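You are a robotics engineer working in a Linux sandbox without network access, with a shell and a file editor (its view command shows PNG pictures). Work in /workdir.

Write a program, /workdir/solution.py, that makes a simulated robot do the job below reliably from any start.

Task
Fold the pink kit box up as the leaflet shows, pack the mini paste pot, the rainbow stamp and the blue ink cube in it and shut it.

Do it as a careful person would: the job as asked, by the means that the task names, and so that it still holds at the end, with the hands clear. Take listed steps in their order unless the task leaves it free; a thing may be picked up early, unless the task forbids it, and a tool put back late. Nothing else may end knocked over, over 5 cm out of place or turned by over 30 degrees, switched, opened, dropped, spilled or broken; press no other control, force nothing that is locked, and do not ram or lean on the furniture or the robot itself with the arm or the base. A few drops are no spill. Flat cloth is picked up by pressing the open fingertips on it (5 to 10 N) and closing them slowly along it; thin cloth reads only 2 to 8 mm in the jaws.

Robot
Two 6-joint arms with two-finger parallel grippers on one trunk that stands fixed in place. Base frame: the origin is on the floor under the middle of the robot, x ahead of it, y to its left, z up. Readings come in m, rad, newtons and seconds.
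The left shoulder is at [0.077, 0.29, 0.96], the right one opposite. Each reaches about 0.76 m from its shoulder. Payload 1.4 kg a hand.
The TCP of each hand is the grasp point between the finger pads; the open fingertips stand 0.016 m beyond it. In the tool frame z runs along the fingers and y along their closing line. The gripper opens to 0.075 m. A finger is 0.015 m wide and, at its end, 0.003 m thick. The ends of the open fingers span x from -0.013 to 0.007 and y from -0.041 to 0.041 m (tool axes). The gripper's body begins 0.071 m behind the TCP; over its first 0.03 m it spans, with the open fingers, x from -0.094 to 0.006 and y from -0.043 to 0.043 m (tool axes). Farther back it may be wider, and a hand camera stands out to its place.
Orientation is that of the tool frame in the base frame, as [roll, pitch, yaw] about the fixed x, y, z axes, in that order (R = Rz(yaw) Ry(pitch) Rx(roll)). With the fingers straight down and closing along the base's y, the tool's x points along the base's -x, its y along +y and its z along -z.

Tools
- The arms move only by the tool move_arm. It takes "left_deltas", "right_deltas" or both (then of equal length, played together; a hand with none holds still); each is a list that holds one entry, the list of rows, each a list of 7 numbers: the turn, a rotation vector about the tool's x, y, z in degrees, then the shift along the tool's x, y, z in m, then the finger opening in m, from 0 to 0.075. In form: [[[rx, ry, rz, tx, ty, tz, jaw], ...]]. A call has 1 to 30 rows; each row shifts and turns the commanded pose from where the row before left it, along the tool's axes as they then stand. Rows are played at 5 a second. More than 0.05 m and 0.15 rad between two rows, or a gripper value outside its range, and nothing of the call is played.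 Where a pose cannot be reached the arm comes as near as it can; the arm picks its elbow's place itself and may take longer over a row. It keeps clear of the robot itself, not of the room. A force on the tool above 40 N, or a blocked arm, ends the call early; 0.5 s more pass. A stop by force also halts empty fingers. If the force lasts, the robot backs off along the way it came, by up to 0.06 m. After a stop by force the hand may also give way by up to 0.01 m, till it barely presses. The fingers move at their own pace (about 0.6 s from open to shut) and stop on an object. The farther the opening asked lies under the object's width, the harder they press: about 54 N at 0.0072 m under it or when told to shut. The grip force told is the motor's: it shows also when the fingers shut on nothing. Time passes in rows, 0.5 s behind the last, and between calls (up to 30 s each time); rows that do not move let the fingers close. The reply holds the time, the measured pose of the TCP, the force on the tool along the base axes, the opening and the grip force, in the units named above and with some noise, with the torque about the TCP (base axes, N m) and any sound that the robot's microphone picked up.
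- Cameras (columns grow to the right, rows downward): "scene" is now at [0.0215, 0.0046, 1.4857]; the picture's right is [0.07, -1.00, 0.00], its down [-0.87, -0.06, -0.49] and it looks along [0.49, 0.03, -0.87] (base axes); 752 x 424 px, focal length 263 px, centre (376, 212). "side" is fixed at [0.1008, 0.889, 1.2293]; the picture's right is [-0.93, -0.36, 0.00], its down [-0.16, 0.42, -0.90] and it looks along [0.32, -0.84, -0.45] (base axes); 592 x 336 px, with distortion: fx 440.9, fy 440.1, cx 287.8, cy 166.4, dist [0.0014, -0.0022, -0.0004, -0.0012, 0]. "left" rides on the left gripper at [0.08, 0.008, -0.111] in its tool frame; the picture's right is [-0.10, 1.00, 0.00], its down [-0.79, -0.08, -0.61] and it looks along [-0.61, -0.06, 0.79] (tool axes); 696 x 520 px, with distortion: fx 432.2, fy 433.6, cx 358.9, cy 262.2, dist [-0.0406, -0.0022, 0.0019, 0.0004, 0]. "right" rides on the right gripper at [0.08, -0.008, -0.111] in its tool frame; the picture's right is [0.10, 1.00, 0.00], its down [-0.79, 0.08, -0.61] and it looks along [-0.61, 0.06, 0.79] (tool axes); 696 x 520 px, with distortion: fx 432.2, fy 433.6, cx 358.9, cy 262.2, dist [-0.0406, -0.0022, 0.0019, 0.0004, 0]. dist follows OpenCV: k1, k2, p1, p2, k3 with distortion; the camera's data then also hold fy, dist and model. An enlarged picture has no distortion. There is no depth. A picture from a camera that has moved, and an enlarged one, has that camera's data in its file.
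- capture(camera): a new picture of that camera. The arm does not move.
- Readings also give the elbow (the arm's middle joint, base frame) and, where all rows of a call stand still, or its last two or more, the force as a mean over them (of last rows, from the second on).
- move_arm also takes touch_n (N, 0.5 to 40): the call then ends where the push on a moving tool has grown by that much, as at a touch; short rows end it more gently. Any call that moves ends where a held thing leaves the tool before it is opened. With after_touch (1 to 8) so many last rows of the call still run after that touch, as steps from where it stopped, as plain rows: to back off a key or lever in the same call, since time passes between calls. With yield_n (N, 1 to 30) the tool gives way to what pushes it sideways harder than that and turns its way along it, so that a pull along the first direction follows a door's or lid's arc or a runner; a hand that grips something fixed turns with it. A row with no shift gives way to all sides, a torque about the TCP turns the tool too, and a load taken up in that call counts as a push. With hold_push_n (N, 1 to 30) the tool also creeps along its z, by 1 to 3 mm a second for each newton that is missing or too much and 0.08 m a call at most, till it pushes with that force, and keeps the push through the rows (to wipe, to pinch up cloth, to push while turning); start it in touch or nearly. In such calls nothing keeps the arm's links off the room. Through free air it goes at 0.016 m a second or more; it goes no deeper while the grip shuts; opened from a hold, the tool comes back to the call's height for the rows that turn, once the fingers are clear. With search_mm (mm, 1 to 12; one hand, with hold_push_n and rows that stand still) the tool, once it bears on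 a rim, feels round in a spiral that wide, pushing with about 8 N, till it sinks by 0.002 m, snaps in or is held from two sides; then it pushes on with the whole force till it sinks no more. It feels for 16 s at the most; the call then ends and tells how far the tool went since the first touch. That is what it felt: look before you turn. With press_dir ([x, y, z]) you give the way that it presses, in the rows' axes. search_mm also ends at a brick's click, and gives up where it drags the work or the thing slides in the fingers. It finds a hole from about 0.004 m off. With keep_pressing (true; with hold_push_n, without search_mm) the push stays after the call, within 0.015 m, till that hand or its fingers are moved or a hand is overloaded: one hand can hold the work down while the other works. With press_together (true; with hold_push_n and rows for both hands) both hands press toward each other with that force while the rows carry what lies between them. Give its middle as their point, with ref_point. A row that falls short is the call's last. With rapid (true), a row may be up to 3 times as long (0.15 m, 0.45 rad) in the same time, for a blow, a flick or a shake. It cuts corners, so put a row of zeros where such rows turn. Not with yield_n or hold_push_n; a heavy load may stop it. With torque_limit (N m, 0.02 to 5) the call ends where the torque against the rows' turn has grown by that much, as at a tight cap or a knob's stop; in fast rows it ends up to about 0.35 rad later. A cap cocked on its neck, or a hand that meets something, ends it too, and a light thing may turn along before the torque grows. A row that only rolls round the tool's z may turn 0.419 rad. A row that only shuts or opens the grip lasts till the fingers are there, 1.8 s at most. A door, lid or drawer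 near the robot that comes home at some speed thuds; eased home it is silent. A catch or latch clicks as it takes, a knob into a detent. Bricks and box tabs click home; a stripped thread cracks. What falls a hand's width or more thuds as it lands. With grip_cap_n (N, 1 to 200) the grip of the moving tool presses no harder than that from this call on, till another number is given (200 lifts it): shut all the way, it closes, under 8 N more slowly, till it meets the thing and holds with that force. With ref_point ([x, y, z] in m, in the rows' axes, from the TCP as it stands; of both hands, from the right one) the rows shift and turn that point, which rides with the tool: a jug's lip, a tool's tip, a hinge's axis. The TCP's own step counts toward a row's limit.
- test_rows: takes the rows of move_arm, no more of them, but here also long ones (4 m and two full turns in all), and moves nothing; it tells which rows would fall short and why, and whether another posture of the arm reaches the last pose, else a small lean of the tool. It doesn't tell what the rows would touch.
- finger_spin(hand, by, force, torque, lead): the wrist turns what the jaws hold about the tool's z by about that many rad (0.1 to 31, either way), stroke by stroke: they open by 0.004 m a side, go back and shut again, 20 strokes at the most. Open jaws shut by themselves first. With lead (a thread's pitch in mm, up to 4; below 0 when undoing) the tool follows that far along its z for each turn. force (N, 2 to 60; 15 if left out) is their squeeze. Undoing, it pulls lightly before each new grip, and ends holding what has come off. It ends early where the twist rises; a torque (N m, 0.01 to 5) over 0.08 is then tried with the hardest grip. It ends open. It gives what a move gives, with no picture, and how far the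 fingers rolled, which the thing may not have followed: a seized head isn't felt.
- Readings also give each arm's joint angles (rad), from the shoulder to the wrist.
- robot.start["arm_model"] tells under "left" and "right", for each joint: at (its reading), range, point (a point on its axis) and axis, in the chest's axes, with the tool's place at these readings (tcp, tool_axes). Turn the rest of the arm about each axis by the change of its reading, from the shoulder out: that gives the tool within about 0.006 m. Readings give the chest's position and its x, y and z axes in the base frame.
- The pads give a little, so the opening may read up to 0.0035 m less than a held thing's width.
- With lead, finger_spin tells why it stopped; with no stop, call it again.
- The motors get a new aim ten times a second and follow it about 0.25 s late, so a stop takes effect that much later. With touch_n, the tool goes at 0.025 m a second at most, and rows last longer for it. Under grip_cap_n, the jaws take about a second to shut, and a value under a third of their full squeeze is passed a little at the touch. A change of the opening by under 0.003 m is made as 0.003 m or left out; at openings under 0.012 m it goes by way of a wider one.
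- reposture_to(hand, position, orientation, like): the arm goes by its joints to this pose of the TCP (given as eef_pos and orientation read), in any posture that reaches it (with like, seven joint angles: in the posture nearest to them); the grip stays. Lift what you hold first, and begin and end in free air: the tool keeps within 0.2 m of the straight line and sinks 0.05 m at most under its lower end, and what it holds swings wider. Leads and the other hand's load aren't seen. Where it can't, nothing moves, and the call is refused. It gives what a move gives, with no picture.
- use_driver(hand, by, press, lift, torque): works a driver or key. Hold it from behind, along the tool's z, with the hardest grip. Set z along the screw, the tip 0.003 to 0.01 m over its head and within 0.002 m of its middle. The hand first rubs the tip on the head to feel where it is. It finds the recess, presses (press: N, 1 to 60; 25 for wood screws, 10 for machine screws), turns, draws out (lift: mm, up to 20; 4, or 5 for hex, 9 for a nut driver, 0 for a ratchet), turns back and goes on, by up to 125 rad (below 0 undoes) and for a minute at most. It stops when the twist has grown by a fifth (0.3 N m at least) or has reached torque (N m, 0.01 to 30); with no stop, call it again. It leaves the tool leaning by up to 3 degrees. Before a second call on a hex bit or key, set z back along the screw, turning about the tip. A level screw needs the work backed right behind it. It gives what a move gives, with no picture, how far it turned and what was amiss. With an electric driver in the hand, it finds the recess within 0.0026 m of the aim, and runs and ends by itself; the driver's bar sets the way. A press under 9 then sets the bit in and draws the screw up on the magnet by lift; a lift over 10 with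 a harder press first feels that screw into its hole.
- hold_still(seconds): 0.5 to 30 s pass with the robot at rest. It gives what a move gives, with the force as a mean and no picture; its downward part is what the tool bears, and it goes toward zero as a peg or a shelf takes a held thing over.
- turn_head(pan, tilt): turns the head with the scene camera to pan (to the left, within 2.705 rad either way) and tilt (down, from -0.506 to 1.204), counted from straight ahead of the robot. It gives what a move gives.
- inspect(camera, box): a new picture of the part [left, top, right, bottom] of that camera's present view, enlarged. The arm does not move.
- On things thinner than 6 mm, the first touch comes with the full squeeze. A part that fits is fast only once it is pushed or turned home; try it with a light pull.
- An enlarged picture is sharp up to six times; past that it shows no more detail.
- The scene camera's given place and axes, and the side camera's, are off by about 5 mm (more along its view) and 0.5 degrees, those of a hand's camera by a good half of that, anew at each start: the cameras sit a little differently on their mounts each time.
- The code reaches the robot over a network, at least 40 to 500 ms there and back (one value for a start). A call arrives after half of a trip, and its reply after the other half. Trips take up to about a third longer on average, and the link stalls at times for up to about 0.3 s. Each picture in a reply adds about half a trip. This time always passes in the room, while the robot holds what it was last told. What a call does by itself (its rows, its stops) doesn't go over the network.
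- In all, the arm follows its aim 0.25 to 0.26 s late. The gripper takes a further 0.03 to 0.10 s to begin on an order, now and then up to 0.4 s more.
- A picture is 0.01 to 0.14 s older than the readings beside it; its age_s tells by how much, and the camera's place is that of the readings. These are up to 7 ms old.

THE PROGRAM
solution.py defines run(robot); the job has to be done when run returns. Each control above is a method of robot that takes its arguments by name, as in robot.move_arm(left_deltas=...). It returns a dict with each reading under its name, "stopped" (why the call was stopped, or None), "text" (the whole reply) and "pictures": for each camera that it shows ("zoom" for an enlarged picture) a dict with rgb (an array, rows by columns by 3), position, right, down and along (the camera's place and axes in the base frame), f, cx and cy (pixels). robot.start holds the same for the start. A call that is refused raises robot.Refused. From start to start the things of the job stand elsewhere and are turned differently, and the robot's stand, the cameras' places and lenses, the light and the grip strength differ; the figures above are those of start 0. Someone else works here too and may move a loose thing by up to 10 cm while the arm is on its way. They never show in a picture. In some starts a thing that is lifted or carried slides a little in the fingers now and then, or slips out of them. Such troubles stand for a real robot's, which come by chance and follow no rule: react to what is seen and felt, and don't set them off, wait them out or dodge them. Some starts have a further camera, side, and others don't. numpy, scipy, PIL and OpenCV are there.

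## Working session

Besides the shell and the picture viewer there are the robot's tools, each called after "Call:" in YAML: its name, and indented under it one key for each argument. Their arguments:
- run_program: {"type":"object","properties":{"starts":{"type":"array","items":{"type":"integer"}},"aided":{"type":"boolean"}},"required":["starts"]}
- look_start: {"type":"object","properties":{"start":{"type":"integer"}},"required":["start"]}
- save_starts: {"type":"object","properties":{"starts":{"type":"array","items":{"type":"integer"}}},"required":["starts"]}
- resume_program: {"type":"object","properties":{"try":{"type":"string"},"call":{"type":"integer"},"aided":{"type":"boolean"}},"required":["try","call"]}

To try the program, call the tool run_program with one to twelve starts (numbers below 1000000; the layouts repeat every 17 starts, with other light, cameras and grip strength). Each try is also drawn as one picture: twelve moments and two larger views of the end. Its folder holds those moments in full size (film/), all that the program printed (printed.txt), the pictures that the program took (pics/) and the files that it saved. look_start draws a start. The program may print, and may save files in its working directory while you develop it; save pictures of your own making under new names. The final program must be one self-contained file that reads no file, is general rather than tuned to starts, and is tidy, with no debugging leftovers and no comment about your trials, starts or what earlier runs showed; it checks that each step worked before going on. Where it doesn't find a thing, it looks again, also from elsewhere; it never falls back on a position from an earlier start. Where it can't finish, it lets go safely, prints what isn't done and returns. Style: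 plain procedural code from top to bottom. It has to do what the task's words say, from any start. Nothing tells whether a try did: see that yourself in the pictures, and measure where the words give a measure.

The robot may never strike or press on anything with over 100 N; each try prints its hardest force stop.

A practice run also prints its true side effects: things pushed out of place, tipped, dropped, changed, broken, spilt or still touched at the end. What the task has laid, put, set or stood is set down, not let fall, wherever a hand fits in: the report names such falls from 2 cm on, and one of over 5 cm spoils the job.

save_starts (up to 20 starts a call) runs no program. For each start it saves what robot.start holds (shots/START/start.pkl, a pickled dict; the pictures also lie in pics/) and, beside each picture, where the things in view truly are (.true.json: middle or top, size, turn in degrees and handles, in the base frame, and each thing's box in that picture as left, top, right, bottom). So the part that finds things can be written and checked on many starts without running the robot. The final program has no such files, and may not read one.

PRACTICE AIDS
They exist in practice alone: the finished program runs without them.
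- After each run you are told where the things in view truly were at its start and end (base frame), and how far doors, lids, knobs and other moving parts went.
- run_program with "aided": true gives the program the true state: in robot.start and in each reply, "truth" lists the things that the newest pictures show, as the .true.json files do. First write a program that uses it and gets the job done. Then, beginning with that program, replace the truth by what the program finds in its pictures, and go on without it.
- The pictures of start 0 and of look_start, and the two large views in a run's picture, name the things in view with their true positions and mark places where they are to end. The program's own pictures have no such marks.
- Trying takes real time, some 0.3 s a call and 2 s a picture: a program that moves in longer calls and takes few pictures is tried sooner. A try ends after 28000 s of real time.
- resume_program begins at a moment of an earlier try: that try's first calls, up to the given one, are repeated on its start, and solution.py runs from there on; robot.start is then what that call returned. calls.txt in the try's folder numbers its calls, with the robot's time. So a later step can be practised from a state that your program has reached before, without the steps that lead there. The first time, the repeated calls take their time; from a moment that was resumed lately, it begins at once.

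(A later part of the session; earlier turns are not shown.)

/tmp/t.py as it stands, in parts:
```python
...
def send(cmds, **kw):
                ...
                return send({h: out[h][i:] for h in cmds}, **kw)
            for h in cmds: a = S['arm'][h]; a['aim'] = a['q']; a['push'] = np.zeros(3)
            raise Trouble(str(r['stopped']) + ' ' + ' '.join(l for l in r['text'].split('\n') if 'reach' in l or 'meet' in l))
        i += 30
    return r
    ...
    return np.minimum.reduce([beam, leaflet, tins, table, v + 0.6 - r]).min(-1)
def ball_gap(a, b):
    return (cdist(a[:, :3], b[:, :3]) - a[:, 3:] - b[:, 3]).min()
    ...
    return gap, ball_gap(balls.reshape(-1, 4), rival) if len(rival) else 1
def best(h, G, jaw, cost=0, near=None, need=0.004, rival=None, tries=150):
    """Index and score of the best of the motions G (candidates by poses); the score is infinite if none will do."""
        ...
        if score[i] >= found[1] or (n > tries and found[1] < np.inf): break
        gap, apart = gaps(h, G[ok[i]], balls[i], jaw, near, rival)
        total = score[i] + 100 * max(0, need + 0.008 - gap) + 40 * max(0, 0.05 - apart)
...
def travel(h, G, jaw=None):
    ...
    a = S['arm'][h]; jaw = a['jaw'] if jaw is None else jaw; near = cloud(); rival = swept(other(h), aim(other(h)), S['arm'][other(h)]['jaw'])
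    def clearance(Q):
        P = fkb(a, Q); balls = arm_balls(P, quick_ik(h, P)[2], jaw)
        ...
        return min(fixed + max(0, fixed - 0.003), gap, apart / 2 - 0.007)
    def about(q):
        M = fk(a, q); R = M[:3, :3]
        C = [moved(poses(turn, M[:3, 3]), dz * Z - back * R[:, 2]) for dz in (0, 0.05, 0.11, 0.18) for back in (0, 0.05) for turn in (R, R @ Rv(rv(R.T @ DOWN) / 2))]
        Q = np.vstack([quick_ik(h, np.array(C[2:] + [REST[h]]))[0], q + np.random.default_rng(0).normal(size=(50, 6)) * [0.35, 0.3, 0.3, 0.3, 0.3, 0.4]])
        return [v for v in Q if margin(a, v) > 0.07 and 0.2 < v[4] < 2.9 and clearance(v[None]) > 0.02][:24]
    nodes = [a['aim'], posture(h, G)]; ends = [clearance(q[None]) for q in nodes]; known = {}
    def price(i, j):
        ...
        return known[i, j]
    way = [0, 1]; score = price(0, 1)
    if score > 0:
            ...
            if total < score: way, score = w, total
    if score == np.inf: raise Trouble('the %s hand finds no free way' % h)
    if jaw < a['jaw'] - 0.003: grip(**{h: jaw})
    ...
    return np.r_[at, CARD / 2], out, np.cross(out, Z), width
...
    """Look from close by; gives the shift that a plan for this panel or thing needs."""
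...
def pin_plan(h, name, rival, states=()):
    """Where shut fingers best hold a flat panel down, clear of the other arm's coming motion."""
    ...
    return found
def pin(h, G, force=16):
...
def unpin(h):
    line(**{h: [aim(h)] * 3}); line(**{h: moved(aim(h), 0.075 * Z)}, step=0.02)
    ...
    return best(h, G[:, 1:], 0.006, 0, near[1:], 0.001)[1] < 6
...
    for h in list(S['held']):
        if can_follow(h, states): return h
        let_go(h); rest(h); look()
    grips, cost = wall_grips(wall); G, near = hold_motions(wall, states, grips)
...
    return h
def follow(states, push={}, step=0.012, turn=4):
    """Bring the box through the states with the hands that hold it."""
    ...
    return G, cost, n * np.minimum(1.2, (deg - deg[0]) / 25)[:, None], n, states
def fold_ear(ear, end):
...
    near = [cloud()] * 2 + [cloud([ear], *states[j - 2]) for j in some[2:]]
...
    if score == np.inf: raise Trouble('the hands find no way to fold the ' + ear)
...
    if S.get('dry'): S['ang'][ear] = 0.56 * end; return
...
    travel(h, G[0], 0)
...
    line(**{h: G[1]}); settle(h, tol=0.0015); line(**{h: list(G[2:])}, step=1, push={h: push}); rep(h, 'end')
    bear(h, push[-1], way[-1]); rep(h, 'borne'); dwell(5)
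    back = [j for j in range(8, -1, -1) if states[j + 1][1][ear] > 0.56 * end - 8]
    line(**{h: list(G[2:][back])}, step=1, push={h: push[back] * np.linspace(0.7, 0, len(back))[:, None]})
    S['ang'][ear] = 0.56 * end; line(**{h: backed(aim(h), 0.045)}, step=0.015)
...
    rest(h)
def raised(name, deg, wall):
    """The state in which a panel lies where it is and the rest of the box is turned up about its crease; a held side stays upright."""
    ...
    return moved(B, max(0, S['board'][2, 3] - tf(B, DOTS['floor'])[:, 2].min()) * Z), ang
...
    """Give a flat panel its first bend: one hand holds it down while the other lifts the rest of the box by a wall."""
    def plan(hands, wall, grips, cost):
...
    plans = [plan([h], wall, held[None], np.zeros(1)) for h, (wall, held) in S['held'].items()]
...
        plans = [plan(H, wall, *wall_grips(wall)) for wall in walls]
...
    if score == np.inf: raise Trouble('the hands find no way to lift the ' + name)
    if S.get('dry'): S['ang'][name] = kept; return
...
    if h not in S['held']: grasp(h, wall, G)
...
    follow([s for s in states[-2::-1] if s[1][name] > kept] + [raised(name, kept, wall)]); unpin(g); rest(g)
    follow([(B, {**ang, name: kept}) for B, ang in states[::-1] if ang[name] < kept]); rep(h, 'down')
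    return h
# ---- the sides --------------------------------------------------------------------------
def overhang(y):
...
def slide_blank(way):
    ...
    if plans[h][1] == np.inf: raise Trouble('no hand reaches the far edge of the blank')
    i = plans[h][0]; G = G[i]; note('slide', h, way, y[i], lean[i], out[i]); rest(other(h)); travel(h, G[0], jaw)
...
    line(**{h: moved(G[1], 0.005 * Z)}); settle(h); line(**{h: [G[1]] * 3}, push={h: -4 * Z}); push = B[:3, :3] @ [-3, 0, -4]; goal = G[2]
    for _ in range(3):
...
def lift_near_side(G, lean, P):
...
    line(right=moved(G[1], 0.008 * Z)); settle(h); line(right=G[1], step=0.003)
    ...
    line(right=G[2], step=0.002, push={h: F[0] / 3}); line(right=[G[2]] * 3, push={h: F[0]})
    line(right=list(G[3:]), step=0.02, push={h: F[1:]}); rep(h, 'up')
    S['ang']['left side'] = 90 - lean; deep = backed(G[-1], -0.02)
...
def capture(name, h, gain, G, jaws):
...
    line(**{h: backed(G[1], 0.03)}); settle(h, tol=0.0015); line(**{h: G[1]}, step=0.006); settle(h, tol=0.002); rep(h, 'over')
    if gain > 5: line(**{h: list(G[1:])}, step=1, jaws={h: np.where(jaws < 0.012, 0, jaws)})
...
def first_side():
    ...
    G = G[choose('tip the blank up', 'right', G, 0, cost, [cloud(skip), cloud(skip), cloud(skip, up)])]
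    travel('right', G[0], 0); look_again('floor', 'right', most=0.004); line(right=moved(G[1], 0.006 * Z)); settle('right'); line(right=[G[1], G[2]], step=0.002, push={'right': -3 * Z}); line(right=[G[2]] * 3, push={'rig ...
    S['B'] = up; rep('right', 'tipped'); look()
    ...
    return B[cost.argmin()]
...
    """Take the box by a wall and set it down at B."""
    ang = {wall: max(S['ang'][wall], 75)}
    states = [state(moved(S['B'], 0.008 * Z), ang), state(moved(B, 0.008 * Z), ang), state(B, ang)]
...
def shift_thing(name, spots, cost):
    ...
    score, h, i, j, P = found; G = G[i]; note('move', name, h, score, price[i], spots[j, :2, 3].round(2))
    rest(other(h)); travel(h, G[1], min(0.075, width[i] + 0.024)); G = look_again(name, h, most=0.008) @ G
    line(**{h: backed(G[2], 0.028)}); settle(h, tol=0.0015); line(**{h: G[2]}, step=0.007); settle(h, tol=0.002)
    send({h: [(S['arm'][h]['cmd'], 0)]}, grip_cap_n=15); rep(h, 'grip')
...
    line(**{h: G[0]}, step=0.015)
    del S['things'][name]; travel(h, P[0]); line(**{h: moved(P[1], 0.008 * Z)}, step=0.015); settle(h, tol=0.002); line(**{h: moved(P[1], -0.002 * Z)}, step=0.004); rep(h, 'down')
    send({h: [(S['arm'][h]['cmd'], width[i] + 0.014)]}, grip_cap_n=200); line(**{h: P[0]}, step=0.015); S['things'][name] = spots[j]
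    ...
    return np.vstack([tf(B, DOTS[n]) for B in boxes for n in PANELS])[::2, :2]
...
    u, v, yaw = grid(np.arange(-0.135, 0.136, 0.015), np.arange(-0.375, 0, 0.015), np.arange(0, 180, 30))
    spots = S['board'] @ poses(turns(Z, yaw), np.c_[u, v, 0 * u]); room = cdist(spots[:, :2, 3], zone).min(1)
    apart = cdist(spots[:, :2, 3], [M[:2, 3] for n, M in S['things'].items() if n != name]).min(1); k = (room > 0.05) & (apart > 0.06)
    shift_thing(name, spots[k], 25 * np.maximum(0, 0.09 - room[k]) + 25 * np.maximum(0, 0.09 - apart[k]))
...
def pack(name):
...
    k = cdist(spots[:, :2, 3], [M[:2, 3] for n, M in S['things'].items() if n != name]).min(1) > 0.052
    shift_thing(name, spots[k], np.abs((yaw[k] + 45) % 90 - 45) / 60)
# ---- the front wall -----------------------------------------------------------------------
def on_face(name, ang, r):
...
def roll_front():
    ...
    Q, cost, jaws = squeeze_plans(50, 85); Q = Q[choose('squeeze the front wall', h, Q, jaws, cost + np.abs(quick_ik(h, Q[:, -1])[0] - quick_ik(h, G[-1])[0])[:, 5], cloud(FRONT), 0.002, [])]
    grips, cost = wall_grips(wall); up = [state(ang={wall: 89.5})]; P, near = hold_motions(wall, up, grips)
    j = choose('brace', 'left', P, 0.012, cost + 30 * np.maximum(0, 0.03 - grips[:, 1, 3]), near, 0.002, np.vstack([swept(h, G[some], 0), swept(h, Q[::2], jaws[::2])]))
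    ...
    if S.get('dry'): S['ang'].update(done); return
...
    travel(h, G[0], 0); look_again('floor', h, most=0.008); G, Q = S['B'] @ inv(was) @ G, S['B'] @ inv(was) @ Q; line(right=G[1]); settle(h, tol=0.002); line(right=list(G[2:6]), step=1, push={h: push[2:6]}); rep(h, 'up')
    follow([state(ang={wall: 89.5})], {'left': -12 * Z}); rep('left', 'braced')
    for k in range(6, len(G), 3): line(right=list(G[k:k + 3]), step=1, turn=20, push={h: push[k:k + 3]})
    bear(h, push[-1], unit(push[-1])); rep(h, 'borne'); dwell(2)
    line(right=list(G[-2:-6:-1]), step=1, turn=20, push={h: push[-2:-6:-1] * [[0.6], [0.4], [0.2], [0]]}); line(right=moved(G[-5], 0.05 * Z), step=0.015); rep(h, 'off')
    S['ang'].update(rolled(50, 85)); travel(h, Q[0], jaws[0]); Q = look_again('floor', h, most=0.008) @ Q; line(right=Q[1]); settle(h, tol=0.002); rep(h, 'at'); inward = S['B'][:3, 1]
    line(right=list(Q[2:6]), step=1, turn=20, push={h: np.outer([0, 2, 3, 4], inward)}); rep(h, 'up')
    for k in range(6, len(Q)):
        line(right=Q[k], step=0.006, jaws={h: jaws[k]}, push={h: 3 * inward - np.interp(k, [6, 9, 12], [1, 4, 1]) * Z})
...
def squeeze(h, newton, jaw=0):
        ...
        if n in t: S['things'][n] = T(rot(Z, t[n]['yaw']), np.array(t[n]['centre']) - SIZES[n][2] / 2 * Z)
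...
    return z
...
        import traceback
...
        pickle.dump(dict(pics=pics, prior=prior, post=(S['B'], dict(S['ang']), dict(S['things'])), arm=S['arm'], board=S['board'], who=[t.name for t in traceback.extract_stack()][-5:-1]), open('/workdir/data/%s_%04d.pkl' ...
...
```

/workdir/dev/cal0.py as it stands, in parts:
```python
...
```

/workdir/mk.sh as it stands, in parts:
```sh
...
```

```bash
cd /workdir; export OMP_NUM_THREADS=1; mkdir -p data; python3 - <<'E'
a=open('dev/act.py').read()
# --- looks
a=a.replace("def pin_plan(h, name","""def panel(name):
    return S['things'][name] if name in SIZES else frames(S['B'], S['ang'])[name]
def look_again(name, *hands, most=0.02):
    \"\"\"Look from close by; gives the shift that a plan for this panel or thing needs.\"\"\"
    was = panel(name); look(*hands); off = np.linalg.norm(tf(panel(name), DOTS[name]) - tf(was, DOTS[name]), axis=1).max()
    if off > most: raise Trouble('the %s lies %.0f mm from where it was expected' % (name, 1000 * off))
    return panel(name) @ inv(was)
def pin_plan(h, name""")
a=a.replace("""def pin(h, G, force=16):
    travel(h, G[0], 0); line(**{h: moved(G[1], 0.008 * Z)}, step=0.02); line(**{h: G[1]}, step=0.004)
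    line(**{h: [G[1]] * 3}, push={h: -force * Z})""","""def pin(h, G, force=16):
    line(**{h: moved(G[1], 0.008 * Z)}, step=0.02); line(**{h: G[1]}, step=0.004); line(**{h: [G[1]] * 3}, push={h: -force * Z})""")
old=a[a.index('def grasp('):a.index('def follow(')]
new='''def grasp(h, name, G, jaw=0.03, most=0.02):
    travel(h, backed(G, 0.045), jaw); G = look_again(name, h, most=most) @ G
    line(**{h: backed(G, 0.032)}); settle(h, tol=0.0015); line(**{h: G}, step=0.007); settle(h, tol=0.0015)
    grip(**{h: 0}); took(h, name); rep(h, 'held')
def hold(wall, states, hands=H):
    """Have a wall in a grip that can bring the box through the states; a grip that will not do is changed."""
    for h in list(S['held']):
        if can_follow(h, states): return h
        let_go(h); rest(h); look()
    grips, cost = wall_grips(wall); G, near = hold_motions(wall, states, grips)
    (i, score), h = min([(best(h, G, 0.012, cost, near, 0.002, []), h) for h in hands], key=lambda plan: plan[0][1]); note('hold', wall, h, score)
    if score == np.inf: raise Trouble('no hand finds a grip on the ' + wall)
    rest(other(h)); grasp(h, wall, G[i, 1])
    return h
'''
a=a.replace(old,new)
old=a[a.index('def fold_ear('):a.index('def raised(')]
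new='''def fold_ear(ear, end):
    """Push an ear well past its place and keep it there a while, as the other hand holds the box by its floor or its front wall."""
    G, cost, push, way, states = sweep_plans(ear, end); some = [0, 1, 5, 8, 11]; P = None
    near = [cloud()] * 2 + [cloud([ear], *states[j - 2]) for j in some[2:]]
    if S['held']: h = 'left'; i, score = best(h, G[:, some], 0, cost, near, 0.002)
    else: score, h, i, P = with_pin(H, G[:, some], 0, cost, near, states[-1:])
    if score == np.inf: raise Trouble('the hands find no way to fold the ' + ear)
    G, g = G[i], other(h); note('sweep', ear, h, score)
    if S.get('dry'): S['ang'][ear] = 0.56 * end; return
    if P is not None: rest(g)
    travel(h, G[0], 0)
    if P is not None: travel(g, P[0], 0)
    D = look_again(PANELS[ear][0], h); G = D @ G
    if P is not None: pin(g, moved(P, (D @ P[1] - P[1])[:3, 3] * [1, 1, 0]))
    line(**{h: G[1]}); settle(h, tol=0.0015); line(**{h: list(G[2:])}, step=1, push={h: push}); rep(h, 'end')
    bear(h, push[-1], way[-1]); rep(h, 'borne'); dwell(5)
    back = [j for j in range(8, -1, -1) if states[j + 1][1][ear] > 0.56 * end - 8]
    line(**{h: list(G[2:][back])}, step=1, push={h: push[back] * np.linspace(0.7, 0, len(back))[:, None]})
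    S['ang'][ear] = 0.56 * end; line(**{h: backed(aim(h), 0.045)}, step=0.015)
    if P is not None: unpin(g)
    rest(h)
'''
a=a.replace(old,new)
old=a[a.index('def prefold('):]
new='''def prefold(name, walls, deg):
    """Give a flat panel its first bend: one hand holds it down while the other lifts the rest of the box by a wall."""
    def plan(hands, wall, grips, cost):
        for most in range(deg, 43, -8):
            states = [raised(name, a, wall) for a in np.linspace(S['ang'][name], most, 7)]; G, near = hold_motions(wall, states[2::2], grips)
            score, h, i, P = with_pin(hands, G, 0.012, cost, near, states[2::2], name)
            if score < 7: break
        return score + (deg - most) / 6, h, wall, G[i, 1], P, states, most
    plans = [plan([h], wall, held[None], np.zeros(1)) for h, (wall, held) in S['held'].items()]
    if not plans or plans[0][0] > 8:
        for h, (wall, _) in list(S['held'].items()): bend(h, wall); rest(h); look()
        plans = [plan(H, wall, *wall_grips(wall)) for wall in walls]
    score, h, wall, G, P, states, most = min(plans, key=lambda p: p[0]); g = other(h); kept = 0.52 * most; note('prefold', name, h, wall, score, most)
    if score == np.inf: raise Trouble('the hands find no way to lift the ' + name)
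    if S.get('dry'): S['ang'][name] = kept; return
    rest(g); was = S['B']
    if h not in S['held']: grasp(h, wall, G)
    travel(g, P[0], 0); look_again(name, g); D = S['B'] @ inv(was)
    states = [raised(name, a, wall) for a in np.linspace(S['ang'][name], most, 7)]; took(h, wall)
    pin(g, moved(P, (D @ P[1] - P[1])[:3, 3] * [1, 1, 0])); follow(states); rep(h, 'raised'); dwell(2)
    follow([s for s in states[-2::-1] if s[1][name] > kept] + [raised(name, kept, wall)]); unpin(g); rest(g)
    follow([(B, {**ang, name: kept}) for B, ang in states[::-1] if ang[name] < kept]); rep(h, 'down')
    return h
'''
a=a.replace(old,new)
open('dev/act.py','w').write(a)

j=open('dev/job1.py').read()
j=j.replace("rest(other(h)); travel(h, G[0], jaw)\n","rest(other(h)); travel(h, G[0], jaw)\n    G = look_again('floor', h, most=0.006) @ G; B = S['B']\n")
j=j.replace("""    B = S['B']; h = 'right'
    travel(h, G[0], LIFT_JAW); pin('left', P, 18)""","""    h = 'right'; travel(h, G[0], LIFT_JAW); travel('left', P[0], 0); G = look_again('floor', h, most=0.006) @ G; B = S['B']; pin('left', P, 18)""")
j=j.replace("""    a = S['arm'][h]; a['aim'] = a['q']; a['push'] = np.zeros(3)
    G = inv(panel_path(name, [state()])[0]) @ aim(h)""","""    a = S['arm'][h]; a['aim'] = a['q']; a['push'] = np.zeros(3)
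    if S['r'][h + '_finger_gap'] < 0.0005 and not S.get('fake'): S['held'].pop(h, None); raise Trouble('the %s hand holds nothing of the %s' % (h, name))
    G = inv(panel(name)) @ aim(h)""")
j=j.replace("travel(h, G[0], np.clip(jaws[0] + 0.016, 0.026, 0.075)); line(","travel(h, G[0], np.clip(jaws[0] + 0.016, 0.03, 0.075)); G = look_again(name, h, most=0.01) @ G\n    line(")
j=j.replace("travel('right', G[0], 0); line(right=moved(G[1], 0.006 * Z))","travel('right', G[0], 0); look_again('floor', 'right', most=0.004); line(right=moved(G[1], 0.006 * Z))")
j=j.replace("def carry(walls, B):","def carry(wall, B):").replace("ang = {wall: max(S['ang'][wall], 75) for wall, _ in S['held'].values()}","ang = {wall: max(S['ang'][wall], 75)}").replace("h = hold(walls, states); follow(states); rep(h, 'placed')","""
    for h in list(S['held']):
        if not can_follow(h, states): bend(h, wall); rest(h); look(); return carry(wall, B)
    h = hold(wall, states); follow(states); rep(h, 'placed')""".strip())
open('dev/job1.py','w').write(j)

j=open('dev/job2.py').read()
j=j.replace("""; was = S['things'][name]; look()
    if np.linalg.norm(S['things'][name][:3, 3] - was[:3, 3]) > 0.005: return shift_thing(name, spots, cost)
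""","""; G = look_again(name, h, most=0.008) @ G
""")
j=j.replace("""rep(h, 'grip'); line(**{h: G[0]}, step=0.015)
""","""rep(h, 'grip')
    if abs(S['r'][h + '_finger_gap'] - width[i]) > 0.006 and not S.get('fake'): raise Trouble('the grip on the %s is amiss' % name)
    line(**{h: G[0]}, step=0.015)
""")
j=j[:j.index('def clear_way(')]+'''def in_way(zone):
    return [name for name in SIZES if cdist([S['things'][name][:2, 3]], zone).min() < 0.04]
def set_aside(name, zone):
    """Move a thing away from where the flat blank is to go."""
    u, v, yaw = grid(np.arange(-0.135, 0.136, 0.015), np.arange(-0.375, 0, 0.015), np.arange(0, 180, 30))
    spots = S['board'] @ poses(turns(Z, yaw), np.c_[u, v, 0 * u]); room = cdist(spots[:, :2, 3], zone).min(1)
    apart = cdist(spots[:, :2, 3], [M[:2, 3] for n, M in S['things'].items() if n != name]).min(1); k = (room > 0.05) & (apart > 0.06)
    shift_thing(name, spots[k], 25 * np.maximum(0, 0.09 - room[k]) + 25 * np.maximum(0, 0.09 - apart[k]))
def packed(name):
    return np.abs(tf(inv(S['B']), S['things'][name][:3, 3]))[:2].max() < 0.07
def pack(name):
    x, y, yaw = grid([-0.033, 0.033], [-0.028, 0.036], np.arange(0, 360, 15)); spots = S['B'] @ poses(turns(Z, yaw), np.c_[x, y, 0 * x + CARD])
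    k = cdist(spots[:, :2, 3], [M[:2, 3] for n, M in S['things'].items() if n != name]).min(1) > 0.052
    shift_thing(name, spots[k], np.abs((yaw[k] + 45) % 90 - 45) / 60)
'''
open('dev/job2.py','w').write(j)

j=open('dev/job3.py').read()
j=j.replace("up = [state(ang={wall: 92})]","up = [state(ang={wall: 89.5})]")
j=j.replace("""rest(h); grasp('left', wall, P[j, 1]); follow([state()], {'left': -12 * Z})
    travel(h, G[0], 0); line(right=G[1])""","""rest(h); was = S['B']; grasp('left', wall, P[j, 1]); follow([state()], {'left': -12 * Z})
    travel(h, G[0], 0); look_again('floor', h, most=0.008); G, Q = S['B'] @ inv(was) @ G, S['B'] @ inv(was) @ Q; line(right=G[1])""")
j=j.replace("follow(up, {'left': -12 * Z})","follow([state(ang={wall: 89.5})], {'left': -12 * Z})")
j=j.replace("travel(h, Q[0], jaws[0]); line(right=Q[1]); settle(h, tol=0.002); rep(h, 'at'); snap(h); inward","travel(h, Q[0], jaws[0]); Q = look_again('floor', h, most=0.008) @ Q; line(right=Q[1]); settle(h, tol=0.002); rep(h, 'at'); inward").replace("rep(h, 'up'); snap(h)","rep(h, 'up')")
j=j.replace("""        line(right=Q[k], step=0.006, jaws={h: jaws[k]}, push={h: 3 * inward - np.interp(k, [6, 9, 12], [1, 4, 1]) * Z}); rep(h, str(k))
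    S['ang'].update(done)""","""        line(right=Q[k], step=0.006, jaws={h: jaws[k]}, push={h: 3 * inward - np.interp(k, [6, 9, 12], [1, 4, 1]) * Z})
    rep(h, 'squeezed'); S['ang'].update(done); seat(h); leave(h); let_go('left')""")
j=j.replace("for k in range(6, len(G), 3): line(right=list(G[k:k + 3]), step=1, turn=20, push={h: push[k:k + 3]}); rep(h, 'roll')","for k in range(6, len(G), 3): line(right=list(G[k:k + 3]), step=1, turn=20, push={h: push[k:k + 3]})")
open('dev/job3.py','w').write(j)
E
cat > dev/job4.py <<'E'
# ---- the lid ---------------------------------------------------------------------------------
def tray_at(yaw, pitch=0):
    """The tray's pose while the lid is worked on: on the board before the robot, or tipped onto its front edge."""
    p = np.array([0.38, 0.03, 0]); p += S['board'][:3, 0] * max(0, -0.095 - tf(inv(S['board']), p)[0]); B = poses(rot(Z, yaw) @ rot(X, pitch), p)
    return moved(B, (S['board'][2, 3] + 0.003 * (pitch > 0) - tf(B, DOTS['floor'] - CARD / 2 * Z)[:, 2].min()) * Z)
TWISTS = {'right lid wing': ((-0.062, 0.038, 90, 1), [(25, 0, 87, 0, 20), (25, 0, 65, 15, 90), (28, 0, 47, 28, 166)], (27, 0, 28, 12, 93), 8),
          'left lid wing': ((0.059, 0.039, -78, 0), [(25, 0, 48, 14, 75), (25, 0, 53, 14, 166)], (25, 0, 26, 8, 93), 8),
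          'flap': ((0.007, 0.029, 30, 1), [(15, 0, 30, 8, 70), (5, 0, 25, 8, 115)], (5, 0, 22, 8, 60), 2)}
def twist(name):
    """The right hand tips the tray so that the left one can pinch a wing or the flap, and turn it well past its place."""
    (along, depth, slant, flip), way, kept, seconds = TWISTS[name]; now = dict(S['ang']); pinch = pinches(name, [along], [depth], [slant])[0][flip]
    at = lambda yaw, pitch, back, lid, deg: state(tray_at(yaw, pitch), {'back wall': back, 'lid': lid, name: deg})
    way = [at(*w) for w in way if w[4] > now[name] or w[4] == 20]; pitch = np.clip((15 if now[name] > 60 else 29) + 0.3 * (22 - now['back wall']), 10, 35)
    shown = state(tray_at(25, pitch)); lifted = [state(moved(S['B'], 0.004 * Z)), state(moved(tray_at(25), 0.004 * Z)), shown]
    hold('front wall', lifted + [way[-1]], ['right']); rest('left'); follow([state(moved(S['B'], 0.004 * Z)), lifted[1], shown]); look('left'); rep('right', 'shown')
    grasp('left', name, panel(name) @ pinch, 0.04)
    if now[name] > 60: way = way[-1:]
    elif now['back wall'] < 10: way = [at(25, 0, 35, 0, S['ang'][name])] + way
    follow(way); rep('left', 'turned'); dwell(seconds)
    follow([at(*kept)]); del S['held']['left']; grip(left=0.02); line(left=backed(aim('left'), 0.045))
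    S['ang'].update({'back wall': 22, 'lid': 7})
def pokes(states, depth):
    """Motions in which shut fingers, at a steady lean, stay against the lid's outer face `depth` from its crease; their cost, and the way they push."""
    at, out, axis, _ = crease('lid'); F = panel_path('lid', states); n = F[:, :3, 2]; R, lean = stances(61)
    s, k = grid([-0.02, 0, 0.02], range(len(R))); k = k.astype(int); R, lean = R[k], lean[k]
    P = np.einsum('sij,nsj->nsi', F[:, :3, :3], at + depth[:, None] * out + s[:, None, None] * axis) + F[:, :3, 3]
    facing = np.einsum('ni,si->ns', R[:, :, 2], n); off = 0.0043 + 0.03 * np.maximum(0, 0.3 - facing)
    cost = lean / 60 + 8 * np.abs(s) + 3 * np.maximum(0, 0.7 - facing[:, -1]) + 6 * np.maximum(0, -0.1 - facing[:, 0]) + 2 * np.abs(R[:, :, 0] @ S['B'][:3, 1])
    return poses(R[:, None], P - off[..., None] * n, BALL), cost, n
def tuck_plans():
    """Motions in which the side of a shut finger takes the flap's tip round without slipping, and then stands on the front wall."""
    states = [state(ang={'flap': t}) for t in np.linspace(S['ang']['flap'], 106, 6)]; tip = (panel_path('flap', states) @ [0, 0.3422, CARD / 2, 1])[:, :3]; B = S['B']
    lean, slant, flip = grid([14, 20], [-20, -10, 0, 10, 20], [0, 180]); R = B[:3, :3] @ turns(X, lean) @ turns(Y, slant) @ turns(Z, flip) @ DOWN
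    G = poses(R[:, None], tip[None], np.c_[0 * lean + 0.001, 0.0045 * np.sign(R[:, :, 1] @ B[:3, 1]), 0 * lean + 0.003][:, None])
    end = poses(R, np.tile(tf(B, [0, -0.0765, 0.0605]), (len(R), 1)), BALL)
    G = np.concatenate([moved(G[:, :1], 0.02 * Z - 0.025 * B[:3, 1]), moved(G[:, :1], -0.012 * B[:3, 1]), G, end[:, None]], 1)
    return G, np.abs(slant) / 20 + lean / 40, [cloud()] * 2 + [cloud(['flap'], *s) for s in states + states[-1:]]
def shut_lid():
    """The left fingertip brings the lid up and over, the right one guides the flap in, and the left one presses the lid home."""
    at = lambda back, lid: state(ang={'back wall': back, 'lid': lid}); b, l = S['ang']['back wall'], S['ang']['lid']; was = S['B']
    states = [at(b + (90 - b) * t, l + (24 - l) * t) for t in np.linspace(0, 1, 7)] + [at(90, t) for t in (30, 36, 42, 48, 55, 62, 67, 72, 76, 80, 85, 90)]
    G, cost, n = pokes(states, np.interp(range(len(states)), [6, 12], [0.142, 0.115])); some = [0, 3, 6, 10, 12, 18]; start = backed(moved(G[:, :1], -0.012 * n[0]), 0.05)
    i = choose('shut the lid', 'left', np.concatenate([start, G[:, some]], 1), 0, cost, [cloud()] + [cloud(['lid'], *states[j]) for j in some], 0.001, []); G, start = G[i], start[i, 0]
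    grips, cost = wall_grips('front wall'); P, near = hold_motions('front wall', states[6:7], grips)
    P = P[choose('hold the tray', 'right', P, 0.012, cost, near, 0.002, swept('left', G[some[:3]], 0)), 1]
    grasp('right', 'front wall', P); follow([state()], {'right': -10 * Z}); travel('left', start, 0); look_again('lid', 'left'); D = S['B'] @ inv(was); G = D @ G
    line(left=backed(D @ start, -0.05))
    for a, b in ((0, 4), (4, 7)): line(left=list(G[a:b]), step=0.012, push={'left': n[b - 1]})
    S['ang'].update({'back wall': 90, 'lid': 24}); rep('left', 'rise'); let_go('right'); rest('right')
    for a, b, push in ((7, 9, 1.5), (9, 11, 1.5), (11, 13, 0.8)):
        line(left=list(G[a:b]), step=0.008, push={'left': push * n[b]}); rep('left', 'fall')
        if np.linalg.norm(miss('left')) > 0.012: raise Trouble('the lid jams')
    S['ang']['lid'] = 62; was = S['B']; look('right'); Q, cost, near = tuck_plans(); i = choose('tuck the flap in', 'right', Q, 0, cost, near, 0.001)
    travel('right', Q[i, 0], 0); look_again('flap', 'right'); Q = tuck_plans()[0][i]; G = S['B'] @ inv(was) @ G; y = S['B'][:3, 1]
    line(right=Q[1]); settle('right', tol=0.0015)
    for k, push in ((2, 0.5), (4, 1.5), (6, 2.5)): line(right=list(Q[k:k + 2]), step=0.004, push={'right': push * y}); rep('right', 'flap')
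    line(left=list(G[13:15]), right=[between(Q[7], Q[8], 0.5), Q[8]], step=0.004, push={'right': 2.5 * y, 'left': -2 * Z}); rep('right', 'end'); bear('right', 2.5 * y, y)
    line(left=list(G[15:17]), step=0.003, push={'left': -4 * Z}); rep('left', 'in')
    line(right=moved(aim('right'), 0.01 * Z - 0.03 * y), step=0.005)
    line(left=list(G[17:]), step=0.003, push={'left': -5 * Z}); line(left=[G[-1]] * 3, push={'left': -12 * Z}); rep('left', 'pressed'); dwell(3)
    line(left=[G[-1]] * 2); line(left=moved(G[-1], 0.05 * Z), step=0.005); S['ang'].update({'lid': 92, 'flap': 88})
E
cat > dev/job5.py <<'E'
# ---- the job ---------------------------------------------------------------------------------
SIDES = ['right side', 'left side']
def hands_off():
    """Ease off, let go and bring both hands to rest."""
    for h in H:
        a = S['arm'][h]
        if np.abs(aim(h) - REST[h]).max() < 0.01: continue
        if a.get('push', np.zeros(3)).any(): line(**{h: [aim(h)] * 2})
        if h in S['held']: let_go(h)
        elif hand_gap(aim(h), a['jaw'], cloud()) < 0.012:
            squeeze(h, 200, min(0.075, S['r'][h + '_finger_gap'] + 0.02)); leave(h)
    for h in sorted(H, key=lambda h: -aim(h)[2, 3]): rest(h)
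def ensure(what, done, step, keep=False):
    """Do a step until it is seen to be done."""
    for _ in range(S.get('tries', 4)):
        if done(): return mark(what)
        try:
            note('==', what); step()
            if keep: rest('left')
            else: hands_off()
        except Trouble as trouble:
            print('%s: %s' % (what, trouble)); hands_off()
        look(*H)
    if not done(): raise Trouble(what)
    mark(what)
def start_sides(place):
    """Get hold of one side, carry the blank to its place by it, and give the other side its first bend."""
    flat, up = sorted(SIDES, key=S['ang'].get)
    if S['ang'][up] < 25: up = S['held'][first_side()][0]; flat, = set(SIDES) - {up}
    elif S['ang'][up] < 58: fold_side(up); look(*H)
    carry(up, place)
    if S['ang'][flat] < 22: prefold(flat, [up], 68)
    for h in list(S['held']): bend(h, S['held'][h][0])
def raise_front():
    if S['ang']['front wall'] < 15: let_go(prefold('front wall', SIDES, 46)); hands_off(); look(*H)
    roll_front()
def refold(ear):
    hold('front wall', [state()], ['right']); follow([state()], {'right': -8 * Z}); fold_ear(ear, 166); follow([state()])
def do_job():
    ang = lambda name: S['ang'][name]
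    if max(ang(n) for n in SIDES) < 25:
        place = S['place'] = placement(); slid = moved(S['B'], -max(0, 0.02 - overhang(np.array(-0.04))) * S['board'][:3, 0])
        zone = footprint([between(S['B'], slid, t) for t in (0, 0.5)] + [between(slid, place, t) for t in np.linspace(0, 1, 5)])
        for name in SIZES: ensure('clear the ' + name, lambda: name not in in_way(zone), lambda: set_aside(name, zone))
    if min(ang(n) for n in SIDES) < 22:
        place = S['place']; ensure('start the sides', lambda: min(ang(n) for n in SIDES) > 22, lambda: start_sides(place))
    if ang('front wall') < 15:
        if ang('right front ear') < 20:
            for name in SIDES: ensure('fold the ' + name, lambda: ang(name) > 75, lambda: fold_side(name))
        for name in ('right front ear', 'right back ear', 'left front ear', 'left back ear'): ensure('fold the ' + name, lambda: ang(name) > 70, lambda: fold_ear(name, 145))
    ensure('roll the front wall', lambda: ang('front wall') > 86 and front_angles()[1] > 172, raise_front)
    for name in ('right back ear', 'left back ear'): ensure('refold the ' + name, lambda: ang(name) > 87, lambda: refold(name), True)
    for name, least in (('right lid wing', 90), ('left lid wing', 90), ('flap', 52)): ensure('fold the ' + name, lambda: ang(name) > least, lambda: twist(name), name != 'flap')
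    for name in SIZES: ensure('pack the ' + name, lambda: packed(name), lambda: pack(name))
    ensure('shut the lid', lambda: ang('lid') > 87 and ang('back wall') > 85 and ang('flap') > 75, shut_lid)
E
python3 - <<'E'
d=open('/workdir/dev/dbg.py').read()
old=d[d.index('def look():'):d.index('def rep(')]
new='''def close_up(P):
    p = S['scene']; uv = pix(p, tf(inv(campose(p)), P)); h, w = p['rgb'].shape[:2]; lo, hi = uv.min(0) - 12, uv.max(0) + 12
    half = max((hi - lo)[0] / w, (hi - lo)[1] / h, 1 / 6) / 2 * np.array([w, h]); half = np.minimum(half, [w / 2, h / 2]); c = np.clip((lo + hi) / 2, half, [w, h] - half); S['calls'] += 1
    r = S['robot'].inspect(camera='scene', box=[int(v) for v in (*(c - half), *(c + half))]); z = dict(r['pictures']['zoom']); z['camera'] = 'scene'; z['truth'] = r.get('truth')
    z['q'] = {h: S['arm'][h]['q'].copy() for h in H}; z['gap'] = {h: S['r'][h + '_finger_gap'] for h in H}
    return z
def look(*hands):
    if S.get('fake'): return
    prior = (S['B'], dict(S['ang']), dict(S['things']), dict(S['held'])); pics = [close_up(cloud()[:-1])] + [snap(h) for h in hands]
    from_truth(sum([p['truth'] or [] for p in pics], []))
    if S.get('dump'):
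        import traceback
        for p in pics: p['png'] = cv2.imencode('.png', p.pop('rgb'))[1]
        pickle.dump(dict(pics=pics, prior=prior, post=(S['B'], dict(S['ang']), dict(S['things'])), arm=S['arm'], board=S['board'], who=[t.name for t in traceback.extract_stack()][-5:-1]), open('/workdir/data/%s_%04d.pkl' % (S['dump'], S['calls']), 'wb'))
def mark(what):
    if S.get('fake') or S.get('marked') == S['calls']: return
    S['marked'] = S['calls']; print('OK', what, S['calls'], ' '.join('%s=%.0f' % (''.join(w[0] for w in n.split()), a) for n, a in S['ang'].items() if abs(a) > 2), '%.0fs' % (time.time() - S.get('t0', 0)))
    pickle.dump(({k: v for k, v in S.items() if k not in ('robot', 'log')}, S['robot'].start if 'start' not in S else S['start'], {}), open('/workdir/state/%s_%d.pkl' % (S.get('dump'), S['calls']), 'wb'))
def which(robot):
    import shots
    p = np.array([a for a in robot.start['truth'] if a['name'] == 'pink kit box'][0]['centre'])
    return int(np.argmin([np.linalg.norm(p - shots.truth(s)['pink kit box']['centre']) for s in range(17)]))
'''
d=d.replace(old,new)
d=d.replace("""def rep(h, tag='', at=TIP):
    if not S.get('fake'):""","""def rep(h, tag='', at=TIP):
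    if not S.get('fake') and tag in S.get('reps', [tag]):""")
open('/workdir/dev/dbg.py','w').write(d)
c=open('/workdir/dev/cal0.py').read()
c=c.replace("S.update(s); S['robot'] = robot","S.update(s); S['log'] = []; S['t0'] = time.time(); S['robot'] = robot")
open('/workdir/dev/cal0.py','w').write(c)
E
./mk.sh /tmp/t.py <<'E'
S['verbose']=0
def mark(w): print('+',end='')
def angles(*a): return ''
for s in eval(sys.argv[1]):
    fake(s); S['verbose']=0; t=time.time(); print('--',s,end=' '); S['tries']=1
    try: rest('left'); rest('right'); do_job()
    except Trouble as e: print('TROUBLE',e)
    print('%.0fs'%(time.time()-t), S['rows'])
E
(timeout 550 python3 /tmp/t.py '[5,6,0,1]' > /tmp/o1 2>&1 & timeout 550 python3 /tmp/t.py '[11,8,10,4]' > /tmp/o2 2>&1; wait; cat /tmp/o1 /tmp/o2)
```

```text
-- 5 ++++++++++++++++++++18s 2403
-- 6 ++++++++++++++++++++14s 2359
-- 0 ++++++++++++++++++pack the blue ink cube: no hand finds a way to move the blue ink cube
TROUBLE pack the blue ink cube
17s 2134
-- 1 +++start the sides: the right hand finds no free way
TROUBLE start the sides
1s 171
-- 11 ++++++++++++++++++++14s 2297
-- 8 +++start the sides: the right hand finds no free way
TROUBLE start the sides
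1s 341
-- 10 ++++++++++++++++++++19s 2523
-- 4 ++++++++++++++++++pack the blue ink cube: no hand finds a way to move the blue ink cube
TROUBLE pack the blue ink cube
16s 2305
```

```bash
cd /workdir; export OMP_NUM_THREADS=1; cat > /tmp/all.txt <<'E'
def mark(w): print('+',end='')
def angles(*a): return ''
for s in eval(sys.argv[1]):
    fake(s); S['verbose']=len(sys.argv)>2; t=time.time(); print('--',s,end=' '); S['tries']=1
    try: rest('left'); rest('right'); do_job()
    except Trouble as e: print('TROUBLE',e)
    print('%.0fs'%(time.time()-t), S['rows'])
E
./mk.sh /tmp/t.py < /tmp/all.txt
(timeout 550 python3 /tmp/t.py '[2,3,7,9,12]' > /tmp/o1 2>&1 & timeout 550 python3 /tmp/t.py '[13,14,15,16]' > /tmp/o2 2>&1; wait; cat /tmp/o1 /tmp/o2); python3 /tmp/t.py '[1,8]' v
```

```text
-- 2 ++++++++++++++++++++18s 2489
-- 3 +++++++++++++fold the right lid wing: the left hand finds no free way
TROUBLE fold the right lid wing
14s 1684
-- 7 ++++++++++++++++++++19s 2372
-- 9 +++start the sides: the right hand finds no free way
TROUBLE start the sides
1s 181
-- 12 ++++++++++++++++++++14s 2291
-- 13 ++++++++++++++++++++17s 2546
-- 14 ++++++++++roll the front wall: the hands find no way to lift the front wall
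TROUBLE roll the front wall
14s 1117
-- 15 ++++++++++++++++++++20s 2379
-- 16 ++++++++++++++++++++16s 2483
-- 1 place 0.38 0.07 24.0
+++== start the sides
lift inf
lift inf
slide left 0.039 0.04 12.0 0.012
lift inf
tip the blank up right 1.16
capture 5.553 left 60
draw back right 0.60
start the sides: the right hand finds no free way
draw back left 0.21
TROUBLE start the sides
1s 171
-- 8 place 0.38 0.05 24.0
+== clear the rainbow stamp
move rainbow stamp right 0.0 0.0 [ 0.49 -0.27]
+== clear the blue ink cube
move blue ink cube right 0.509 0.0 [ 0.25 -0.19]
+== start the sides
lift inf
lift inf
slide left 0.017 0.04 6.0 0.012
lift inf
tip the blank up right 0.91
capture 5.286 left 60
draw back right 0.27
start the sides: the right hand finds no free way
draw back left 0.30
TROUBLE start the sides
1s 341
```

```bash
cd /workdir; export OMP_NUM_THREADS=1; python3 - <<'E'
g=open('dev/geo.py').read()
old=g[g.index('def ball_gap('):g.index('def best(')]
new='''def gaps(G, balls, jaw, near, rival):
    """Clearance of each pose of a motion from the points `near` (one set, or one for each pose) and from the other arm."""
    sets = near if isinstance(near, list) else [near] * len(G); out = []
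    for g, b, P, jaw in zip(G, balls, sets, np.broadcast_to(jaw, len(G))):
        close = P[np.linalg.norm(P - tf(g, [-0.02, 0, -0.08]), axis=1) < 0.17]
        out.append((min(hand_gap(g, jaw, close) if len(close) else 1, (cdist(b[-10:, :3], P[::3]) - b[-10:, 3:]).min()),
                    (cdist(b[:, :3], rival[:, :3]) - b[:, 3:] - rival[:, 3]).min() if len(rival) else 1))
    return np.array(out)
'''
g=g.replace(old,new).replace("gap, apart = gaps(h, G[ok[i]], balls[i], jaw, near, rival)","gap, apart = gaps(G[ok[i]], balls[i], jaw, near, rival).min(0)")
open('dev/geo.py','w').write(g)
a=open('dev/act.py').read()
old=a[a.index('    def clearance(Q):'):a.index('    def about(q):')]
new='''    def clearance(Q, least=-1):
        P = fkb(a, Q); balls = arm_balls(P, quick_ik(h, P)[2], jaw)
        fixed = np.minimum(room_gap(h, Q, P, balls), balls[:, TIPS, 2].min(1) - S['board'][2, 3] - 0.004)
        if (fixed < least).any(): return fixed
        gap, apart = gaps(P, balls, jaw, near, rival).T
        return np.minimum.reduce([fixed + np.maximum(0, fixed - 0.003), gap, apart / 2 - 0.007])
'''
a=a.replace(old,new)
old=a[a.index("    nodes = [a['aim'], posture(h, G)]"):a.index("    way = [0, 1]; score")]
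new='''    nodes = [a['aim'], posture(h, G)]; ends = clearance(np.array(nodes)); known = {}
    def price(i, j):
        if (i, j) not in known:
            Q = joint_path([nodes[i], nodes[j]], 0.04); own = (ends - 0.002 + 0.02 * np.maximum(0, cdist(Q, nodes[:2], 'chebyshev') - 0.2)).min(1)
            gap = clearance(Q, np.minimum(0.003, own))
            known[i, j] = 200 * max(0, (np.minimum(0.02, own) - gap).max()) if (gap >= np.minimum(0.003, own)).all() else np.inf
        return known[i, j]
'''
a=a.replace(old,new).replace("clearance(v[None]) > 0.02]","clearance(v[None])[0] > 0.02]")
a=a.replace("    if score == np.inf: raise Trouble('the %s hand finds no free way' % h)","    if score == np.inf: note('ends', ends, len(nodes)); raise Trouble('the %s hand finds no free way' % h)")
open('dev/act.py','w').write(a)
d=open('dev/dbg.py').read()
d=d.replace("g, ap = gaps(h, G[i], b, jaw, near, rival)","g, ap = gaps(G[i], b, jaw, near, rival).min(0)")
open('dev/dbg.py','w').write(d)
E
./mk.sh /tmp/t.py < /tmp/all.txt;  python3 /tmp/t.py '[1,3,14]' v | grep -v "^draw" | tr '\n' ';' | sed 's/-- /\n/g; s/== //g'
```

```text
1 place 0.38 0.07 24.0;+++start the sides;lift inf;lift inf;slide left 0.039 0.04 12.0 0.012;lift inf;tip the blank up right 1.16;capture 5.553 left 60;ends [0.0138 0.1015] 28;start the sides: the right hand finds no free way;TROUBLE start the sides;1s 171;
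3 place 0.38 0.03 24.0;++clear the blue ink cube;move blue ink cube right 2.918 0.9 [ 0.59 -0.12];+start the sides;lift inf;lift 1.71;slide left 0.037 0.04 12.0 0.012;lift 1.714;prefold right side right left side 1.764 68;bend 120;+fold the right side;side right side 140 3.177 left 24;bend 144;+fold the left side;side left side 140 0.571 left 0;bend 144;+fold the right front ear;sweep right front ear right 2.327;+fold the right back ear;sweep right back ear left 2.336;+fold the left front ear;sweep left front ear right 1.74;+fold the left back ear;sweep left back ear left 4.442;+roll the front wall;prefold front wall left left side 5.343 46;roll the inner wall right 0.80;squeeze the front wall right 0.25;brace left 1.27;+refold the right back ear;hold front wall right 0.0;sweep right back ear left 2.175;+refold the left back ear;sweep left back ear left 0.341;+fold the right lid wing;+fold the left lid wing;+fold the flap;+pack the mini paste pot;move mini paste pot left 2.456 1.75 [0.41 0.07];+pack the rainbow stamp;move rainbow stamp right 0.513 0.0 [ 0.35 -0.  ];+pack the blue ink cube;move blue ink cube right 2.423 1.5 [0.42 0.  ];+shut the lid;shut the lid left 3.43;hold the tray right 0.00;tuck the flap in right 1.11;+16s 2501;
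14 place 0.38 0.04 24.0;clear the mini paste pot;move mini paste pot right 0.917 0.25 [ 0.48 -0.19];+++start the sides;lift inf;lift 2.074;slide left 0.038 0.04 12.0 0.012;lift 2.074;prefold right side right left side 1.828 68;bend 120;+fold the right side;side right side 140 3.024 left 24;bend 144;+fold the left side;side left side 140 0.571 left 0;bend 144;+fold the right front ear;sweep right front ear right 2.314;+fold the right back ear;sweep right back ear left 2.099;+fold the left front ear;sweep left front ear right 1.74;+fold the left back ear;sweep left back ear left 4.442;+roll the front wall;prefold front wall None right side inf 46;roll the front wall: the hands find no way to lift the front wall;TROUBLE roll the front wall;14s 1117;
```

```bash
cd /workdir; export OMP_NUM_THREADS=1; python3 - <<'E'
a=open('dev/act.py').read()
old=a[a.index("        C = [moved(poses(turn"):a.index("        return [v for v in Q if margin")]
new='''        home = Y * np.sign(a['pt'][0][1])
        C = [moved(poses(turn, M[:3, 3]), dz * Z + dy * home - back * R[:, 2]) for dy, back in ((0, 0), (0, 0.05), (0.12, 0)) for dz in (0, 0.05, 0.11, 0.18) for turn in (R, R @ Rv(rv(R.T @ DOWN) / 2))]
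        Q = np.vstack([quick_ik(h, np.array(C[2:] + [REST[h]]))[0], q + np.random.default_rng(0).normal(size=(80, 6)) * [0.35, 0.3, 0.3, 0.3, 0.3, 0.4]])
'''
a=a.replace(old,new).replace("clearance(v[None])[0] > 0.02][:24]","clearance(v[None])[0] > 0.015][:30]")
open('dev/act.py','w').write(a)
E
./mk.sh /tmp/t.py < /tmp/all.txt;  python3 /tmp/t.py '[1]' v | grep -v "^draw" | tr '\n' ';' | sed 's/-- /\n/g; s/== //g' | cut -c1-600; echo
./mk.sh /tmp/t.py <<'E'
for s in (14,3):
  fake(s); S['things']={}; rest('left'); rest('right'); S['B']=T(rot(Z,24),[.38,.04,.738]); S['ang'].update({n:80 for n in PANELS if 'ear' in n or 'side' in n}); name='front wall'
  for wall in SIDES:
    grips,cost=wall_grips(wall); states = [raised(name, a, wall) for a in np.linspace(0, 46, 7)]; G, near = hold_motions(wall, states[2::2], grips)
    for h in H:
        i,sc=best(h,G,.012,cost,near,.002,[]); print(s,wall,h,sc,grips[i,:3,3].round(3),grips[i,:3,2].round(2))
        if sc<9: P,m=pin_plan(other(h),name,swept(h,G[i],.012),states[2::2]); print('   pin',m,P[1,:3,2].round(2))
  print(pin_plan('right',name,[],states[2::2])[1])
E
python3 /tmp/t.py
```

```text
1 place 0.38 0.07 24.0;+++start the sides;lift inf;lift inf;slide left 0.039 0.04 12.0 0.012;lift inf;tip the blank up right 1.16;capture 5.553 left 60;prefold left side left right side 1.487 68;bend 144;++fold the left side;side left side 140 3.501 left 24;bend 144;+fold the right front ear;sweep right front ear right 3.268;+fold the right back ear;sweep right back ear left 1.341;+fold the left front ear;sweep left front ear right 1.581;+fold the left back ear;sweep left back ear left 4.323;+roll the front wall;prefold front wall left right side 4.728 46;roll the inner wall right 1.00;squeeze

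14 right side left inf [0.117 0.06  0.001] [-0.64  0.77  0.  ]
14 right side right inf [0.117 0.06  0.001] [-0.64  0.77  0.  ]
14 left side left 1.2162827850820237 [-0.117  0.     0.001] [ 0.77 -0.64  0.  ]
   pin inf [ 0.74  0.   -0.67]
14 left side right 0.0 [-0.117  0.     0.001] [1. 0. 0.]
   pin inf [ 0.74  0.   -0.67]
0.12
3 right side left inf [0.117 0.06  0.001] [-0.64  0.77  0.  ]
3 right side right inf [0.117 0.06  0.001] [-0.64  0.77  0.  ]
3 left side left 1.2139414466950524 [-0.117  0.     0.001] [ 0.77 -0.64  0.  ]
   pin inf [ 0.74  0.   -0.67]
3 left side right 0.0 [-0.117  0.     0.001] [1. 0. 0.]
   pin inf [ 0.74  0.   -0.67]
0.12
```

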